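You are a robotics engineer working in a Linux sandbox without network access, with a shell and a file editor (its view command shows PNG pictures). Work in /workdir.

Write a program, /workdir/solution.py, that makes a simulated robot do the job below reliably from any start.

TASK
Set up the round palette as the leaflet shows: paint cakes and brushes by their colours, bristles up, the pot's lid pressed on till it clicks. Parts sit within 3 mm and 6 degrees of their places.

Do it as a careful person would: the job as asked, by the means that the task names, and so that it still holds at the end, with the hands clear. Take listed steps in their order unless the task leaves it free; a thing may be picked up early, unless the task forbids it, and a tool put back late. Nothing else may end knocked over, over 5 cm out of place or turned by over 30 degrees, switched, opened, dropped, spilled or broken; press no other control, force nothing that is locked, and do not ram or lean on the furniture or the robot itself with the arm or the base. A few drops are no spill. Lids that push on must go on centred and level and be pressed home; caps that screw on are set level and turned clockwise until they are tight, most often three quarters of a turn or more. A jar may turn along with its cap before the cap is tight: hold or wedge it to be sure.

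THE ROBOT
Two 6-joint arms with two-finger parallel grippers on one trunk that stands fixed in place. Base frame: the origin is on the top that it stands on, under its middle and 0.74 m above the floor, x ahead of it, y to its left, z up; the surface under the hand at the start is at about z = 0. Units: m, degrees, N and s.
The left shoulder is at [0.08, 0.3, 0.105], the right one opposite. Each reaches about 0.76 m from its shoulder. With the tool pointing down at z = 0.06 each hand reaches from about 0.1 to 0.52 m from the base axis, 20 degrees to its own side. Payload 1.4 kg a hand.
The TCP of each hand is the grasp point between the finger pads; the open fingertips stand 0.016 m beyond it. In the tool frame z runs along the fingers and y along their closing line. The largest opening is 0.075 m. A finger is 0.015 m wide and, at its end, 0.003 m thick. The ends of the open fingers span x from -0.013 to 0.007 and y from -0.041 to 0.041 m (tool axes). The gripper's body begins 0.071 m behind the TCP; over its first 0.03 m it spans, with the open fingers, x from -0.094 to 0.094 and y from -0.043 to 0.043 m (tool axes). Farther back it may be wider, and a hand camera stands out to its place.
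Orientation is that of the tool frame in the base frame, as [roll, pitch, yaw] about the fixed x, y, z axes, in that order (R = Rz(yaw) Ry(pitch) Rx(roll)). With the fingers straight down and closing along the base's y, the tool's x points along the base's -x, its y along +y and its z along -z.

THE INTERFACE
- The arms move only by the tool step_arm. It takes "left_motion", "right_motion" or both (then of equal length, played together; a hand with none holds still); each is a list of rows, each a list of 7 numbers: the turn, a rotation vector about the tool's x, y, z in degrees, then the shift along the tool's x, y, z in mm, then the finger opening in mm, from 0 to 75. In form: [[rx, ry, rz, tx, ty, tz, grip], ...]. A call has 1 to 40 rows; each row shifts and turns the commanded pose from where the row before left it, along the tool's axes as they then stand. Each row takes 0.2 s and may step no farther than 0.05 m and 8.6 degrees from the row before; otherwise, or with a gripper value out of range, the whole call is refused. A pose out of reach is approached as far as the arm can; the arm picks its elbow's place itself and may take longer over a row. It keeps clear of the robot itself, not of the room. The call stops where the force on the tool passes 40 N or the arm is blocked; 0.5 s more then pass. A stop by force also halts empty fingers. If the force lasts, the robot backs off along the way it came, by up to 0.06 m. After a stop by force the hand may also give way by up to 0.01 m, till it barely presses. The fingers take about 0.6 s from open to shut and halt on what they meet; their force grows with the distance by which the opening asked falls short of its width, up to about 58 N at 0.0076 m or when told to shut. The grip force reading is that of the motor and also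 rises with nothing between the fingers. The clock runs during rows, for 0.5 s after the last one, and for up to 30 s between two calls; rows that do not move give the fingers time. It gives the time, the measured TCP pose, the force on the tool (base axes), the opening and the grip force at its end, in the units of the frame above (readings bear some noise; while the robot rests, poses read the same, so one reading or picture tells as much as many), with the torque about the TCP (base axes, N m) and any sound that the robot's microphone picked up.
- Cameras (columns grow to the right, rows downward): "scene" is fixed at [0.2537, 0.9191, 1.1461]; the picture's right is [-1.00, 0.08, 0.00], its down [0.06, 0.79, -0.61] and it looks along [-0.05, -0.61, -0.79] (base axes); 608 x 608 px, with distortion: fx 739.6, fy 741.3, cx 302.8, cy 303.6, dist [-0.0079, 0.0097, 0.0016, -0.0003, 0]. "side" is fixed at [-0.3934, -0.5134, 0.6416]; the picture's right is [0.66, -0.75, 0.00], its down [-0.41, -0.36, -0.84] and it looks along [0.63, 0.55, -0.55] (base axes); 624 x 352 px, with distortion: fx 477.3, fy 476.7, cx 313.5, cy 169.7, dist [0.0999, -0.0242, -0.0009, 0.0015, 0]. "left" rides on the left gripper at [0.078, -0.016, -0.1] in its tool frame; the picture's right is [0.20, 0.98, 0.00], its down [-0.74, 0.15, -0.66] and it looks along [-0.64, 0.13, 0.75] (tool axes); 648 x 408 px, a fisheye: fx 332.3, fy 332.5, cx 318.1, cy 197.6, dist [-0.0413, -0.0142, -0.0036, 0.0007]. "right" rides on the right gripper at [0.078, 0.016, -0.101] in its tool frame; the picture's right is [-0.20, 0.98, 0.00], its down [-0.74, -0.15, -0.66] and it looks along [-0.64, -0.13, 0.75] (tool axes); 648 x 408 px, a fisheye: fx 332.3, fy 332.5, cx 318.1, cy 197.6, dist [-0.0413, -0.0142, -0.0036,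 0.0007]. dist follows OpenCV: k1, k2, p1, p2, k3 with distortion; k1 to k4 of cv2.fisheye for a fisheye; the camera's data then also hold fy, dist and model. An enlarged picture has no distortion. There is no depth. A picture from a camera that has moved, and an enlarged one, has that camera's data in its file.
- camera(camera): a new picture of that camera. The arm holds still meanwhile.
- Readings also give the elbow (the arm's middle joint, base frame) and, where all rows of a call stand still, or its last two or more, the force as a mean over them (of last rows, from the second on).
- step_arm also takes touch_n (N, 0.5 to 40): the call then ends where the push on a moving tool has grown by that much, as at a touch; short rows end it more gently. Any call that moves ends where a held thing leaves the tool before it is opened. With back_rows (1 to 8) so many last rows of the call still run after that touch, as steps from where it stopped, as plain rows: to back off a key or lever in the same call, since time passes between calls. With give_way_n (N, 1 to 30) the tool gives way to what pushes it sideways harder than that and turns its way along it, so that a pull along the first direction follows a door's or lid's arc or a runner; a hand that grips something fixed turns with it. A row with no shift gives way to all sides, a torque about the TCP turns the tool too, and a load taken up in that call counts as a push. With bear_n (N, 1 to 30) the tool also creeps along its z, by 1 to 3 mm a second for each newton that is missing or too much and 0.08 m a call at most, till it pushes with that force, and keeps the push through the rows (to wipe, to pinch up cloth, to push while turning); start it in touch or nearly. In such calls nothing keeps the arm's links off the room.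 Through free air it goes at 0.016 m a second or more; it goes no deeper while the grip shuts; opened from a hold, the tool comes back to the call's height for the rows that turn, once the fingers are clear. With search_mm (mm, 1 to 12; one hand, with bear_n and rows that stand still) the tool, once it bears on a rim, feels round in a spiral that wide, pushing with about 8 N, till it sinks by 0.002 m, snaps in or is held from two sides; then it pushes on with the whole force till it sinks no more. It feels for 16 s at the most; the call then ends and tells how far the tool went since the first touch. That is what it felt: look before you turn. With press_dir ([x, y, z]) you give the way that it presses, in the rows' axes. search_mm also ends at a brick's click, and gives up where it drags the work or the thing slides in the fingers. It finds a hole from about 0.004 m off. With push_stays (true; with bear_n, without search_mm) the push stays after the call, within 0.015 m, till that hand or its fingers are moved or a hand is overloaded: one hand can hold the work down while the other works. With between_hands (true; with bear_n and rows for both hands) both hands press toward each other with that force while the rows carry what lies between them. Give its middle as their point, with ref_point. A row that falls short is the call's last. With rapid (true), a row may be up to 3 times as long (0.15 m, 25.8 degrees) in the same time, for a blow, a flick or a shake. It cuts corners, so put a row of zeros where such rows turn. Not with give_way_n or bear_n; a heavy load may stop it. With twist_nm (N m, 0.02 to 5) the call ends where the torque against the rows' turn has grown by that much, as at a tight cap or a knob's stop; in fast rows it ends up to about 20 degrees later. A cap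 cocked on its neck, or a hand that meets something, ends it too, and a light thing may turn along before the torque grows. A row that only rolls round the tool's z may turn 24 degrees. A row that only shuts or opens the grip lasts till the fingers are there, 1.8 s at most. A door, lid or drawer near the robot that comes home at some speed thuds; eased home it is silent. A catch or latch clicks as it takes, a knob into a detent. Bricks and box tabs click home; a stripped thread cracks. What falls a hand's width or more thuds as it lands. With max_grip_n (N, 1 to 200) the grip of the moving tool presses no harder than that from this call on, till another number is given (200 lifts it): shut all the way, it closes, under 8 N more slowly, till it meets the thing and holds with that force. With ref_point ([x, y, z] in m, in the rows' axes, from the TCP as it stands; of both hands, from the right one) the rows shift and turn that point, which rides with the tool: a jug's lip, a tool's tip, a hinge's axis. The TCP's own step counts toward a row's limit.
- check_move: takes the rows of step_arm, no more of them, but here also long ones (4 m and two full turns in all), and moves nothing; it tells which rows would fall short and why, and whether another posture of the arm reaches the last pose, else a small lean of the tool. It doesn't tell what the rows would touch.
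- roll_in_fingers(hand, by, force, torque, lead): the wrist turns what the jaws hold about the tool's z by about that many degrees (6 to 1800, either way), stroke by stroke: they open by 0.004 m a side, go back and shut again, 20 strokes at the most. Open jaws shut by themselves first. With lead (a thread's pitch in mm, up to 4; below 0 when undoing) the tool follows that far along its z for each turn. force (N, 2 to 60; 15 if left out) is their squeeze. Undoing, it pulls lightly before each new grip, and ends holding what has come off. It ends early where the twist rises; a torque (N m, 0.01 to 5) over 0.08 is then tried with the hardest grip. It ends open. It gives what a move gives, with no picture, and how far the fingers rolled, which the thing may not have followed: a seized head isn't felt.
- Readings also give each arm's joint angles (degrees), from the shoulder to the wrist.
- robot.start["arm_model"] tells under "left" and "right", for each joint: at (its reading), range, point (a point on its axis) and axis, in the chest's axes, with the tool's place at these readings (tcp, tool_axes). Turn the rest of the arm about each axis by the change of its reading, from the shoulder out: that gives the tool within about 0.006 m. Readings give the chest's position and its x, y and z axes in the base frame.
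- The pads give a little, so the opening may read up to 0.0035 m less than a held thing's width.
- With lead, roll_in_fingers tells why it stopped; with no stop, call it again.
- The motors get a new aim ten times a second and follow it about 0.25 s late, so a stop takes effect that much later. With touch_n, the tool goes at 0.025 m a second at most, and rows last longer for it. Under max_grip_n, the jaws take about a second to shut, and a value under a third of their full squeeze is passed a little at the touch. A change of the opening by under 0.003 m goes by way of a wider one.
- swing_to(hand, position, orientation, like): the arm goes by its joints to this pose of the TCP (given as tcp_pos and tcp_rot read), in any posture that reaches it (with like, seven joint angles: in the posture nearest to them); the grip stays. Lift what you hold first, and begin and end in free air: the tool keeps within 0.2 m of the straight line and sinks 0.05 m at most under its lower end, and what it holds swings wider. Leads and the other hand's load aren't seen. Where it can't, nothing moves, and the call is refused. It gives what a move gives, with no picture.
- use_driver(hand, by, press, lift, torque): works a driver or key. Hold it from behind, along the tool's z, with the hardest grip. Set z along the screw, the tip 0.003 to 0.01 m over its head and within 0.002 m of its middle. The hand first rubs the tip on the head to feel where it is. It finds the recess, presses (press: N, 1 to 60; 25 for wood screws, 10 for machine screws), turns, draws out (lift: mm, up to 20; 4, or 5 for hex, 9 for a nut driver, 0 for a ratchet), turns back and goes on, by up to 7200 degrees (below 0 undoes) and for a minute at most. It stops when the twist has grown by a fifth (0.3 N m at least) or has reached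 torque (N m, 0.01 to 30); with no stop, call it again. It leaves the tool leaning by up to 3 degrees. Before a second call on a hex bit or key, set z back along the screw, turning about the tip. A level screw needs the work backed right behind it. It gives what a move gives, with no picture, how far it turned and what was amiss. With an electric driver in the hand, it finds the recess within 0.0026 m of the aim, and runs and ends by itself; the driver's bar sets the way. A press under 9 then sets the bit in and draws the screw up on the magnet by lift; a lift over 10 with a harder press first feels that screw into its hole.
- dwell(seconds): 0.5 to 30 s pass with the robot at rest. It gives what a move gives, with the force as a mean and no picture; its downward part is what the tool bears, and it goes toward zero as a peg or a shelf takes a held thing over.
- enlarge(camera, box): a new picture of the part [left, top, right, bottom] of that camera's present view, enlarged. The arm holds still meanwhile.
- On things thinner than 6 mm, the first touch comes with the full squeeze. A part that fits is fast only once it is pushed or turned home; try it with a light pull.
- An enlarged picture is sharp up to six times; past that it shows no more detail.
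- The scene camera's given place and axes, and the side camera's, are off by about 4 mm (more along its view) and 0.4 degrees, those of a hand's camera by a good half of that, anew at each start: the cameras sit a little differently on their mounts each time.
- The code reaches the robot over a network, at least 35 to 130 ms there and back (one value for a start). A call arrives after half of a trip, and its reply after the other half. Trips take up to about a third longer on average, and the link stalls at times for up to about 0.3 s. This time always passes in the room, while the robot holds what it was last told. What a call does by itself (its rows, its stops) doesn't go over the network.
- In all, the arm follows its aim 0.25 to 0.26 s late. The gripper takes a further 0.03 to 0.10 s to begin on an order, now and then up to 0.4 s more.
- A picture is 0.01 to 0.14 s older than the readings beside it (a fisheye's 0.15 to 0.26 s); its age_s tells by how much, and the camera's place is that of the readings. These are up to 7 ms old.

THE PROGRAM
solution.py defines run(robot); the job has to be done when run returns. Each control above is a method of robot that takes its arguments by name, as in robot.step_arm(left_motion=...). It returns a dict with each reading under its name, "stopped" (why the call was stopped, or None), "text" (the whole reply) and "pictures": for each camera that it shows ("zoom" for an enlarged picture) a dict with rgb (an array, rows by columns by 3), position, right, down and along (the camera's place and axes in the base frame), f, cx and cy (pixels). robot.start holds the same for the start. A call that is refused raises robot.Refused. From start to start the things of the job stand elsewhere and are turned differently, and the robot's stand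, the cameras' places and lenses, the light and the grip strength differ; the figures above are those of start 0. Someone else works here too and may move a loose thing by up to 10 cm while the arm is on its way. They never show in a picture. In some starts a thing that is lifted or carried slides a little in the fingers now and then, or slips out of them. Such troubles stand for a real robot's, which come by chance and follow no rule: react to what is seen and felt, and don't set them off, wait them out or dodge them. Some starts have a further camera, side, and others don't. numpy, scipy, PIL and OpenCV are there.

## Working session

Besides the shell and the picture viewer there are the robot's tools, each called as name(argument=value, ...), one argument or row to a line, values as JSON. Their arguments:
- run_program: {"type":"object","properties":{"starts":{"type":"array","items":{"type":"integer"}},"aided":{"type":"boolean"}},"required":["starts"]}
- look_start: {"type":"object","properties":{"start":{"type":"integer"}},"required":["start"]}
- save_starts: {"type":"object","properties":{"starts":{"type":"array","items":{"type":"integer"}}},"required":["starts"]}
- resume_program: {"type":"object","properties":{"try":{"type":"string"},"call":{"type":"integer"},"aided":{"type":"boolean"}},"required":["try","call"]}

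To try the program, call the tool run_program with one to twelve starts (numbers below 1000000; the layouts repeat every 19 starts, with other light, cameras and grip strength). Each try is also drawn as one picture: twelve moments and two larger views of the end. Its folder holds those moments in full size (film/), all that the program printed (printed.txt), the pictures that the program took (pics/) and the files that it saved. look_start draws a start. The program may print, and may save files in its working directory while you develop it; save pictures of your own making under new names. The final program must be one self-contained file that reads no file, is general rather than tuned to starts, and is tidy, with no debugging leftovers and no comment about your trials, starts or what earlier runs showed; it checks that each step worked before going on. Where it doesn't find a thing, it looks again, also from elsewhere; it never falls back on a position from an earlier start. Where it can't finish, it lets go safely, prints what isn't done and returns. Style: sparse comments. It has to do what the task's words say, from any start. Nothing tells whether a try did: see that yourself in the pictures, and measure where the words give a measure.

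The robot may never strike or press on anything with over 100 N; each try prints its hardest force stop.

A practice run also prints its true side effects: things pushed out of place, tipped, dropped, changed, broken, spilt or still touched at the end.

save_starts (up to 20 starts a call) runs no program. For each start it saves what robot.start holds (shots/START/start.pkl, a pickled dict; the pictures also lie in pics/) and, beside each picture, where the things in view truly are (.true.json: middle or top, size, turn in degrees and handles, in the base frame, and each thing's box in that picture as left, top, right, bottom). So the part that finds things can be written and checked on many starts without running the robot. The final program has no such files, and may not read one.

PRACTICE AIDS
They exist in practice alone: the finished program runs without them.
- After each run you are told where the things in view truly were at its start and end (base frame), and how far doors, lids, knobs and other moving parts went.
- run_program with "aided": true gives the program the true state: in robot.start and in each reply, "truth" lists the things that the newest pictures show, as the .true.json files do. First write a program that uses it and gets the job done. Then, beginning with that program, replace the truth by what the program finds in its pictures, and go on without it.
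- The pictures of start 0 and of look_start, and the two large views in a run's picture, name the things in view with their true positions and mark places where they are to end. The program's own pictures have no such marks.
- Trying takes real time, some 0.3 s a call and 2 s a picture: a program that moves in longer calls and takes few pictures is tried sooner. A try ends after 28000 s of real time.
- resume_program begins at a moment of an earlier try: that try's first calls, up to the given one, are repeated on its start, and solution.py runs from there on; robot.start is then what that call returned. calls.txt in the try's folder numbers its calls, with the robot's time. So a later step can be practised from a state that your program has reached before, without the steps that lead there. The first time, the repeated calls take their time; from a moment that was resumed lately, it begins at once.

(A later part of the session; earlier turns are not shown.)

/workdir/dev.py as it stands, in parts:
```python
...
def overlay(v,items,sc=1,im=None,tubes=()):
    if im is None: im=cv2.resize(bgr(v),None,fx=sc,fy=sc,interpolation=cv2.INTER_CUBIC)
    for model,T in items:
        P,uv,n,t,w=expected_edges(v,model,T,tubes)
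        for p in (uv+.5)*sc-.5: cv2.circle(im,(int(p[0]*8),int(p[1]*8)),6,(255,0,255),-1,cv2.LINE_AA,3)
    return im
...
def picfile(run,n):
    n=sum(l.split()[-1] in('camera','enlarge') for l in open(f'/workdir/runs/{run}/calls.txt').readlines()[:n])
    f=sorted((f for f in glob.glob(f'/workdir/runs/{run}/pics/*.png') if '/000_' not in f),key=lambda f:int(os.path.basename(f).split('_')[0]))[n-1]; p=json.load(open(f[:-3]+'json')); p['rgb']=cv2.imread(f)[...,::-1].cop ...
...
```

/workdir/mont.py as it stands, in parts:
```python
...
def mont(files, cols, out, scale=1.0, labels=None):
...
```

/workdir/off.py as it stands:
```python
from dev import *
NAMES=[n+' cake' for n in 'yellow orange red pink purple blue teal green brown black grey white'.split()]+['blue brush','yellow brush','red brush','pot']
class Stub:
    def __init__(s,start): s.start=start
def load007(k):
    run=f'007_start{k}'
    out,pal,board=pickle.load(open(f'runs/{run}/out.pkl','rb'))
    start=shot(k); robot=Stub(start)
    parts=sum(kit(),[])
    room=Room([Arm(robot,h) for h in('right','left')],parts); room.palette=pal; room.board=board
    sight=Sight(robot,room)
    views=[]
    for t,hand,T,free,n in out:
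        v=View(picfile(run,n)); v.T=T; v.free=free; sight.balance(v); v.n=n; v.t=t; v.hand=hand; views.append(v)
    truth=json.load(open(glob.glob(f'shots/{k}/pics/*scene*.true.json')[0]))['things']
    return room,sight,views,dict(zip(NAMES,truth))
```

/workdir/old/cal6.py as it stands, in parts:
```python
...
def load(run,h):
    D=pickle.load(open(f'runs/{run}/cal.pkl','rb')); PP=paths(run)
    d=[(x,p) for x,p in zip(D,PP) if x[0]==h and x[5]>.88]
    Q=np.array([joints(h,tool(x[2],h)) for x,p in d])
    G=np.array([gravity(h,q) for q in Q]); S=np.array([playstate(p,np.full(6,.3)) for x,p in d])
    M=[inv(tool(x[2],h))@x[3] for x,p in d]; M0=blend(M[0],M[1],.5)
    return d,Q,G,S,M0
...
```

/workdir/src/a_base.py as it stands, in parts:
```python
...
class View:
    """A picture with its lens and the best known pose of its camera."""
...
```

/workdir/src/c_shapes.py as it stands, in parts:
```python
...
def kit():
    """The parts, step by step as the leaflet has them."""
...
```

```bash
cd /workdir && cut -c1-200 runs/008_start18/dev.log | grep -v "^  inhand" | head -150
```

```text
palette [ 0.3166 -0.0903  0.022 ] -0.054715059899002265
pink cake 0.92 [ 0.6648  0.0211 -0.0009]
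red cake 0.97 [-0.1576  1.1339 -0.0004]
orange cake 0.84 [-0.0971  1.1143 -0.0006]
yellow cake 0.75 [-0.1177  1.3733 -0.0006]
green cake 0.99 [-0.2978  1.0619  0.0003]
teal cake 0.98 [ 0.2605  0.1136 -0.0016]
blue cake 0.98 [ 0.116   0.1603 -0.0018]
purple cake 0.97 [ 0.3133 -0.1155 -0.0016]
white cake 0.73 [ 0.1913 -0.7077 -0.    ]
grey cake 0.91 [ 0.2527  0.2684 -0.0011]
black cake 0.97 [ 0.482   0.2868 -0.0017]
brown cake 0.92 [ 0.5396  0.4146 -0.0011]
pot 0.72 [-0.0709 -0.0169  0.0001]
===== green cake right 13.051283371170559 call 53
hover fit 0.84 [ 1.0155  1.4824 -0.0099]
 err [ 0.5402 -1.0207 13.8241] [-0.4 -0.8  0.2]
 err [ 0.2966 -0.0187  1.0937] [-0.4  0.2 -1. ]
 width 0.0291 22.4 [ 0.5858 -0.0603  1.0945] [-0.3 -0.2 -0.2]
  palette 0.96 292 [0.6915 0.553  0.3144] [ 0.0064 -0.0915  0.0847] ERR [ 0.3936 -0.8456 25.408 ] tilt 0.1 lash -1.0
  palette 0.97 238 [1.0149 0.3971 0.2988] [-0.0143 -0.1017  0.0806] ERR [-0.0205 -0.2063 10.5244] tilt 0.1 lash -1.0
 offset [0. 0. 0.] [ 0.1 -0.6  0.3]
  down 0.005 [ 0.5786 -0.0839  5.4381] [-0.9  0.3  0.3]
  down 0.002 [0.1328 0.2426 2.8331] [ 0.1 -0.3  0.1]
  down 0 [0.1924 0.2735 1.1393] [ 0.1 -0.4  3. ]
  down -0.002 [0.2257 0.1301 0.8476] [0.7 0.6 8.6]
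  down -0.004 [0.109  0.2338 0.4306] [-0.2 -0.8 12.4]
  truth ('paint cake', [0.292, -0.187, 0.032], 1)
  truth ('paint cake', [0.292, -0.187, 0.032], 0)
  after 0.84 [ 0.4162 -0.4581 -0.2074] tilt 0.8 palette [0.3614 0.84   0.5069]
===== teal cake right 22.789670026168395 call 79
hover fit 0.68 [-0.6197  0.922  -0.0069]
 err [ 0.8923 -0.1781 12.7017] [-0.9 -1.  -0.2]
 err [-0.2857 -0.2976  0.3034] [-0.6  0.4  0.7]
 width 0.0286 21.8 [-0.4809 -0.0977 -0.0068] [1.6 1.  0.9]
  palette 0.96 224 [ 0.98    0.0056 -0.3761] [ 0.1057 -0.0419 -0.0395] ERR [ 0.0961 -0.9665 25.4565] tilt 0.4 lash 1.0
  palette 0.93 209 [ 1.3116  0.0399 -0.1374] [ 0.0657 -0.1367 -0.0119] ERR [ 0.283  -0.7903 10.8239] tilt 0.3 lash 1.0
  palette 0.93 211 [1.1583 0.3341 0.1224] [ 0.1017 -0.145   0.0262] ERR [-1.028  -1.1687  8.7404] tilt 0.0 lash 0.8
  palette 0.93 215 [0.9437 0.3399 0.17  ] [ 0.0901 -0.0881  0.0328] ERR [ 0.2891 -0.1374  9.7345] tilt 0.2 lash -1.0
  palette 0.94 220 [0.9432 0.3356 0.2098] [ 0.0844 -0.0781  0.0491] ERR [-0.3295  0.3475 10.6642] tilt 0.3 lash -1.0
  palette 0.95 225 [ 0.9482 -0.2367  0.0001] [ 0.0542 -0.0889 -0.0412] ERR [ 0.0764  1.5223 10.7047] tilt 0.2 lash 0.1
 offset [-0.  0.  0.] [-0.4  0.1 -0.2]
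  down 0.005 [0.1844 0.6338 5.3205] [ 0.6 -0.4  0.6]
  down 0.002 [0.7831 0.57   2.7379] [-0.4  0.4 -0.1]
  down 0 [0.6012 0.923  1.6285] [ 2.4 -0.4  5.6]
  down -0.002 [0.3172 1.2716 1.3185] [ 1.  -2.4  9.3]
  down -0.004 [-0.6117  1.8286  0.5968] [ 1.9 -2.  13.3]
  truth ('paint cake', [0.342, -0.187, 0.032], 1)
  truth ('paint cake', [0.342, -0.186, 0.032], 0)
  after 0.74 [-0.0183  0.2584  0.0598] tilt 0.6 palette [ 0.9256 -0.0331 -0.0591]
===== blue cake right 5.321192100332005 call 112
hover fit 0.72 [-0.4416  1.3438 -0.0073]
 err [-0.7832 -0.394  13.3069] [ 0.  -0.1 -0.1]
 err [-0.1542  0.1039 -0.4004] [-0.7  1.1 -0.3]
 width 0.0288 22.0 [0.3766 1.3639 0.084 ] [0.  1.5 2.3]
  palette 0.96 191 [ 0.4094  1.0535 -0.14  ] [ 0.0568 -0.0222  0.1125] ERR [-0.1754  0.0199 27.8136] tilt 0.1 lash 0.8
  palette 0.92 166 [ 0.2415  0.9716 -0.0631] [ 0.0397 -0.059   0.0824] ERR [-0.7297  0.156  10.4305] tilt 0.0 lash 1.0
  palette 0.93 168 [0.2316 0.9496 0.006 ] [ 0.0277 -0.0701  0.0591] ERR [-0.6746  0.1205 10.2581] tilt 0.1 lash 1.0
  palette 0.94 170 [0.613  0.3831 0.1519] [ 0.0546 -0.0616  0.0352] ERR [0.486  0.344  9.7102] tilt 0.0 lash 1.0
  palette 0.94 170 [0.6127 0.4063 0.1577] [ 0.0413 -0.0988  0.0433] ERR [0.3856 0.1162 9.5985] tilt 0.1 lash 1.0
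  palette 0.93 169 [0.6451 0.4688 0.5617] [ 0.0479 -0.1118  0.0001] ERR [-1.04   -1.1016  8.3067] tilt 0.3 lash 1.0
 offset [-0.9397 -0.342   0.    ] [-0.4 -0.8 -0.5]
  down 0.005 [-0.0134 -0.2352  4.9943] [-0.8  0.2  0.4]
  down 0.002 [-0.1122 -0.3214  2.7948] [-0.5  0.6  1. ]
  down 0 [-0.2312 -0.4641  1.0957] [ 2.1 -0.4  5. ]
  down -0.002 [-0.4669 -0.3885  0.5902] [2.4 0.7 9.3]
  down -0.004 [-0.9617 -0.351   0.3797] [ 3.1  0.2 12.3]
  truth ('paint cake', [0.386, -0.162, 0.032], 0)
  truth ('paint cake', [0.386, -0.162, 0.032], 0)
  after 0.90 [-0.3137 -0.5318  0.0932] tilt 0.3 palette [0.3206 0.8525 0.468 ]
===== white cake left 2.5949259723999156 call 149
hover fit 0.69 [ 0.0306  1.7805 -0.0074]
 err [ 0.9162  0.3787 15.2549] [-0.4  1.   0.7]
 err [ 0.007  -0.1272 -0.0584] [ 0.  -0.8  0.4]
 width 0.0288 22.1 [ 0.2376  0.1159 -0.2529] [0.3 0.2 0.5]
  palette 0.91 233 [ 0.5418 -0.0709  0.105 ] [ 0.0085 -0.0695  0.1008] ERR [ 0.377   0.6037 26.837 ] tilt 0.2 lash 1.0
  palette 0.90 201 [ 0.3199 -0.1472 -0.0915] [-0.0161 -0.024   0.0692] ERR [ 1.2722 -0.6099  7.7897] tilt 0.2 lash 1.0
  palette 0.90 203 [ 0.1286 -0.063   0.2138] [-0.0117 -0.0474  0.0146] ERR [0.3141 0.5618 8.9975] tilt 0.1 lash 1.0
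  palette 0.91 209 [ 0.0428 -0.1015  0.0719] [-0.0406 -0.056  -0.0296] ERR [-0.0215  0.4394  9.4354] tilt 0.1 lash 1.0
  palette 0.90 205 [ 0.0587 -0.082   0.1286] [-0.0339 -0.0612 -0.0168] ERR [-0.0208  0.3916  9.4773] tilt 0.1 lash 1.0
  palette 0.90 207 [ 0.2235 -0.0936  0.2332] [ 0.0194 -0.0357  0.0016] ERR [-0.1445 -0.6778 10.9553] tilt 0.2 lash 1.0
 offset [ 1.     -1.7321  0.    ] [ 2.3 -1.2  0. ]
  down 0.005 [0.2652 0.0836 5.9339] [0.8 0.8 0.2]
  down 0.002 [-0.3595  1.0641  2.9494] [-0.3  0.6  0.6]
  down 0 [-0.3515  1.0808  1.8484] [ 0.5 -0.3 -0.1]
  down -0.002 [-0.416   1.1072  1.2475] [ 1.9 -0.8  4.5]
  down -0.004 [-1.4768  0.5542  0.5219] [1.8 0.  8.8]
  truth ('paint cake', [0.248, -0.023, 0.032], 0)
  truth ('paint cake', [0.248, -0.023, 0.032], 0)
  after 0.91 [ 0.3247 -0.2988 -0.0794] tilt 1.0 palette [ 0.239  -0.0026  0.3094]
===== grey cake left 4.286372838139994 call 183
hover fit 0.53 [ 1.1837  2.9631 -0.0071]
 err [-0.0847 -0.0008 12.0459] [0.3 0.3 0.2]
 err [ 0.1519 -0.1383 -0.1563] [-1.   0.1  0.2]
 width 0.0289 21.8 [-0.0411 -0.2155  0.0419] [ 0.5 -0.6 -0.6]
  palette 0.94 224 [ 0.2799 -0.1631 -0.0714] [-0.0543  0.1203  0.1031] ERR [-1.1115 -2.0927 25.757 ] tilt 0.3 lash 1.0
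  palette 0.93 205 [ 0.1792 -0.54   -0.3144] [-0.1687  0.1406  0.0667] ERR [0.5188 1.7299 9.3881] tilt 0.2 lash -1.0
  palette 0.93 202 [-0.6624 -0.8002 -0.155 ] [-0.2167  0.138  -0.0656] ERR [0.4271 0.0511 9.2997] tilt 0.1 lash 0.4
  palette 0.93 203 [-0.0391 -0.1977 -0.3405] [-0.135   0.1427  0.0684] ERR [-0.3154 -0.9971 10.5314] tilt 0.2 lash 1.0
  palette 0.92 202 [ 0.9567 -0.9676  0.6151] [-0.2316  0.1605  0.1229] ERR [-0.3916  0.3757  9.6019] tilt 0.2 lash -1.0
  palette 0.93 202 [ 0.2904 -0.4838 -0.3989] [-0.1181  0.1656  0.0956] ERR [-0.8353 -0.5072 11.0155] tilt 0.2 lash -0.8
 offset [1.1491 0.9642 0.    ] [-0.7  1.5 -0.6]
  down 0.005 [-0.2456 -0.1581  5.8609] [-0.5 -1.3  0.9]
  down 0.002 [-0.4535 -0.0286  2.5571] [0.5 0.3 0.7]
  down 0 [-0.1845  0.1725  2.1631] [ 0.6 -2.9  4.9]
  down -0.002 [0.5077 0.1736 1.5694] [ 1.1 -2.5  6.6]
  down -0.004 [0.5669 0.3806 1.1769] [ 0.4 -2.7  9.5]
  truth ('paint cake', [0.223, -0.066, 0.032], 0)
  truth ('paint cake', [0.223, -0.066, 0.032], 0)
  after 0.80 [ 0.2772  0.0148 -0.4229] tilt 1.4 palette [ 0.6406 -0.0586  0.0267]
===== black cake left 10.187030268354347 call 220
hover fit 0.55 [-0.3855  3.2473 -0.0061]
 err [ 1.726  -1.4493 15.2594] [-0.9  0.9  0.6]
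 err [-0.1983  0.14    0.3599] [ 0.2 -0.3  0.7]
 width 0.0285 21.9 [-0.3856 -0.0686 -0.0432] [ 0.  -0.4 -0.6]
  palette 0.98 113 [-0.4769 -0.6873 -0.7694] [-0.0654  0.0981 -0.0483] ERR [-1.202   0.98   27.5428] tilt 0.2 lash 1.0
  palette 0.95 99 [-0.2982 -0.7599 -0.5905] [-0.0165  0.0314 -0.0408] ERR [-0.3077 -2.2512  8.7941] tilt 0.2 lash 1.0
  palette 0.98 102 [ 0.5313 -0.3209 -0.2588] [-0.0604  0.0595  0.0584] ERR [-0.4563 -0.5257  7.4052] tilt 0.3 lash -0.0
  palette 0.95 98 [ 0.2773 -0.4829 -0.3274] [-0.0287  0.0494  0.0655] ERR [ 0.0627  0.8779 10.9927] tilt 0.3 lash -0.9
  palette 0.96 100 [ 0.2405 -0.6538 -0.6753] [-0.0075  0.0644  0.0376] ERR [-0.1663  0.7736 11.3458] tilt 0.3 lash -1.0
  palette 0.96 100 [ 0.0961 -0.5468 -0.092 ] [-0.0447  0.0726  0.015 ] ERR [0.1992 1.2929 8.6512] tilt 0.2 lash -0.8
 offset [-0.  0.  0.] [ 0.6  1.6 -0.2]
  down 0.005 [-0.4945 -0.8813  7.7864] [ 0.2 -0.2  0.6]
  down 0.002 [0.4739 0.6049 3.8136] [0.8 0.1 0.9]
  down 0 [0.8466 1.001  2.1226] [ 0.8 -1.3  3.5]
  down -0.002 [0.5755 0.8971 1.7174] [-0.9 -1.9  6.8]
  down -0.004 [0.7992 0.7504 1.3172] [-1.6  1.4  5.1]
  truth ('paint cake', [0.222, -0.118, 0.032], 1)
  truth ('paint cake', [0.222, -0.118, 0.032], 0)
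  after 0.82 [-0.1482 -0.1317  0.3562] tilt 0.9 palette [-0.6782 -0.3612 -0.4506]
```

```bash
cd /workdir && cut -c1-150 runs/008_start15/dev.log | grep -E "=====|hover|offset|down|search|truth|after|STOP|TEXT" | grep -v inhand | head -90;  grep -A4 -E "width" runs/008_start18/dev.log | grep inhand | cut -c1-110 | head -24
```

```text
===== green cake right 4.577367108299901 call 53
hover fit 0.31 [-2.6784 -5.378   0.0003]
===== teal cake right 2.9690893548205493 call 56
hover fit 0.68 [-6.7096 -7.4263 -0.0058]
 offset [0. 0. 0.] [ 0.6 -0.6  1.2]
  down 0.005 [0.0892 0.1915 5.268 ] [-1.  -0.4 -0.7]
  down 0.002 [ 0.3032 -0.1043  2.2623] [ 0.9 -0.1 -0.4]
  down 0 [0.1181 0.0904 1.3583] [ 1.1 -0.7  5.2]
  down -0.002 [0.0179 0.4491 0.8868] [ 1.1 -1.2  8.6]
  down -0.004 [-0.0089  0.5697  0.6647] [ 0.9 -1.4 11.2]
  truth ('paint cake', [0.342, -0.287, 0.032], 0)
  truth ('paint cake', [0.342, -0.287, 0.032], 0)
  after 0.81 [-0.5268 -0.3565 -0.2699] tilt 0.4 palette [-0.313   0.3184  0.1401]
===== blue cake right 2.903152624860482 call 89
hover fit 0.72 [-8.6412 -5.9466 -0.0078]
 offset [-0.  0.  0.] [ 0.2 -0.3  0.7]
  down 0.005 [-0.0648  0.1975  6.6884] [-0.5  0.7 -0.2]
  down 0.002 [-0.7213  0.2217  3.7939] [-0.4  0.4  1. ]
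  down 0 [-0.8489 -0.1316  1.4918] [0.9 0.4 0.1]
  down -0.002 [-0.9399 -0.0861  0.9912] [0.8 0.9 5.7]
  down -0.004 [-0.9683 -0.1258  0.5752] [ 2.7  1.  10.7]
  truth ('paint cake', [0.387, -0.261, 0.032], 0)
  truth ('paint cake', [0.387, -0.261, 0.032], 0)
  after 0.81 [ 0.6633  0.1731 -0.2209] tilt 0.8 palette [-0.2347  0.3597  0.0481]
===== white cake right 10.372697637434344 call 121
hover fit 0.55 [ 2.222   1.5361 -0.0075]
 offset [-0.9397 -0.342   0.    ] [-2.  -1.1  0.6]
  down 0.005 [ 0.3672 -0.2601  6.0749] [-0.4  0.2  1.7]
  down 0.002 [ 0.67   -0.4515  3.3674] [-0.6  0.4  1.3]
  down 0 [ 0.8856 -0.5355  2.0745] [0.9 0.4 5.2]
  down -0.002 [ 0.7691 -0.6406  1.565 ] [ 0.1  2.2 11. ]
  down -0.004 [ 1.0261 -1.0146  1.1477] [-0.2  2.  14.9]
  truth ('paint cake', [0.247, -0.123, 0.032], 0)
  truth ('paint cake', [0.247, -0.123, 0.032], 0)
  after 0.75 [-0.4215 -0.1315 -0.3049] tilt 0.7 palette [-0.0061  0.4345  0.1466]
===== grey cake right 12.837408752330777 call 150
hover fit 0.55 [-0.3707  2.3557 -0.009 ]
 offset [ 1.     -1.7321  0.    ] [1.5 1.3 0.1]
  down 0.005 [-0.7727 -0.13    6.6666] [-0.6  0.7  2. ]
  down 0.002 [-1.1145  0.2812  2.8624] [-0.3  0.6  0.5]
  down 0 [-1.0534  0.0535  2.4647] [0.2 2.  7.7]
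  down -0.002 [-1.1077  0.0991  2.0637] [ 0.5  1.7 14.1]
  down -0.004 [-1.2898 -0.0181  1.5671] [ 0.9  2.2 21. ]
  truth ('paint cake', [0.222, -0.167, 0.032], 0)
  truth ('paint cake', [0.222, -0.167, 0.032], 0)
  after 0.48 [-0.5115  0.1642 -0.3065] tilt 1.9 palette [0.1621 0.0875 0.2955]
===== black cake right 7.269593021077084 call 188
hover fit 0.68 [ 1.9235  0.4206 -0.0067]
 offset [1.1491 0.9642 0.    ] [1.7 1.3 0.1]
  down 0.005 [-0.5968 -1.5709  5.3432] [-0.2  0.   0.1]
  down 0.002 [-0.626  -1.2673  3.0375] [0.8 1.  0.1]
  down 0 [-0.443  -1.2721  2.0477] [0.2 1.  6.8]
  down -0.002 [-0.7207 -1.6572  1.5367] [ 0.4  1.7 16.6]
  down -0.004 [-0.6548 -2.2606  0.7271] [-0.7  1.6 19. ]
  truth ('paint cake', [0.222, -0.217, 0.032], 0)
  truth ('paint cake', [0.222, -0.217, 0.032], 0)
  after 0.89 [-0.0053  0.0763 -0.0449] tilt 1.0 palette [ 0.0989 -0.0975  0.2364]
===== brown cake right 11.224240109126036 call 223
hover fit 0.70 [-0.8964  1.947  -0.0079]
 offset [-0.  0.  0.] [-1.1 -0.6 -2. ]
  down 0.005 [-0.6449  0.52    5.2621] [-0.8 -0.9 -0.7]
  down 0.002 [-0.533   0.4281  3.3666] [-0.4 -0.1  0.4]
  down 0 [-0.8577  0.4962  1.7537] [0.2 0.7 6.6]
  down -0.002 [-0.9699  0.493   1.4462] [ 1.4  1.2 11.5]
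  down -0.004 [-1.3392  0.5641  0.7449] [ 1.3  1.2 18.8]
  truth ('paint cake', [0.248, -0.261, 0.032], 0)
  truth ('paint cake', [0.248, -0.261, 0.032], 0)
  after 0.78 [ 0.6532  0.1436 -0.2891] tilt 2.0 palette [-0.1009  0.0462  0.4875]
  inhand lift False 0.97 [-1.9345  1.0952  2.4195] [-0.5865 -1.2146  0.    ] w 0.0291
  inhand lift False 0.61 [-0.4045  1.6339  0.0056] [-0. -0.  0.] w 0.0291
  inhand lift True 0.89 [-1.7656  1.399   1.9825] [-1.1428  1.5986  0.    ] w 0.0291
  inhand lift True 0.43 [-0.9912  1.5014  0.0051] [-0. -0.  0.] w 0.0291
  inhand lift False 0.99 [-1.8433 -0.1524  2.6222] [ 0.2933 -0.3729  0.    ] w 0.0286
  inhand lift False 0.63 [-0.5055  0.3037  0.0019] [ 0. -0.  0.] w 0.0286
  inhand lift True 0.87 [-2.0999 -0.0316  2.2529] [ 0.8663 -1.8674  0.    ] w 0.0286
  inhand lift True 0.46 [-0.8118  0.3349  0.0043] [-0. -0. -0.] w 0.0286
  inhand lift False 0.98 [-1.2596 -0.332   2.9989] [ 0.821  -0.6161 -0.    ] w 0.0288
  inhand lift False 0.58 [0.2356 0.114  0.0014] [ 0. -0.  0.] w 0.0288
  inhand lift True 0.89 [-1.1851 -0.0543  2.394 ] [ 0.62    0.4156 -0.    ] w 0.0288
  inhand lift True 0.44 [-0.0434  0.3392  0.0049] [-0. -0.  0.] w 0.0288
  inhand lift False 0.92 [-2.005  -0.2972  2.333 ] [-0.0926 -2.3108 -0.    ] w 0.0288
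  inhand lift False 0.63 [-0.6033 -0.7243  0.0019] [0. 0. 0.] w 0.0288
  inhand lift True 0.77 [-2.1543  0.1169  2.0478] [-0.9834 -2.4903  0.    ] w 0.0288
  inhand lift True 0.50 [-0.8431 -0.3474  0.0078] [ 0. -0. -0.] w 0.0288
  inhand lift False 0.46 [-2.1506  0.6671  2.2306] [ 0.1486  0.7038 -0.    ] w 0.0289
  inhand lift False 0.31 [-0.6302  0.8264  0.0015] [-0.  0.  0.] w 0.0289
  inhand lift True 0.63 [-2.986   1.081   2.8357] [-0.7801  0.5447 -0.    ] w 0.0289
  inhand lift True 0.35 [-0.4883  0.6007  0.0012] [ 0. -0. -0.] w 0.0289
  inhand lift False 0.82 [-2.7432  0.8209  2.9892] [-0.0637  0.013   0.    ] w 0.0285
  inhand lift False 0.47 [-1.2944  0.3807  0.0006] [ 0. -0.  0.] w 0.0285
  inhand lift True 0.76 [-2.5734  1.1906  2.3144] [-0.984   0.4938 -0.    ] w 0.0285
  inhand lift True 0.42 [-1.4461  0.8357  0.0028] [ 0. -0. -0.] w 0.0285
```

```bash
cd /workdir && cat > /tmp/t5.py <<'E'
import sys; sys.path.insert(0,'/workdir')
from off import *
run='008_start18'
out,pal,board=pickle.load(open(f'runs/{run}/out.pkl','rb'))
parts={p.name:p for p in sum(kit(),[])}
ims=[]
for tag,name,n,T,free,tool,PT in out:
    if name in('teal cake','black cake') and tag in('hover','lift','seat1','after'):
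        v=View(picfile(run,n)); v.T=T; v.free=free
        if tag=='lift' and v.model: continue
        im=overlay(v,[(parts[name].model,PT)] if tag!='after' else [])
        ims.append(cv2.resize(im,(648,408)) if not v.model else im)
mont(ims,2,'v/a.png',1.0)
E
python3 /tmp/t5.py
```

```text
(no output)
```

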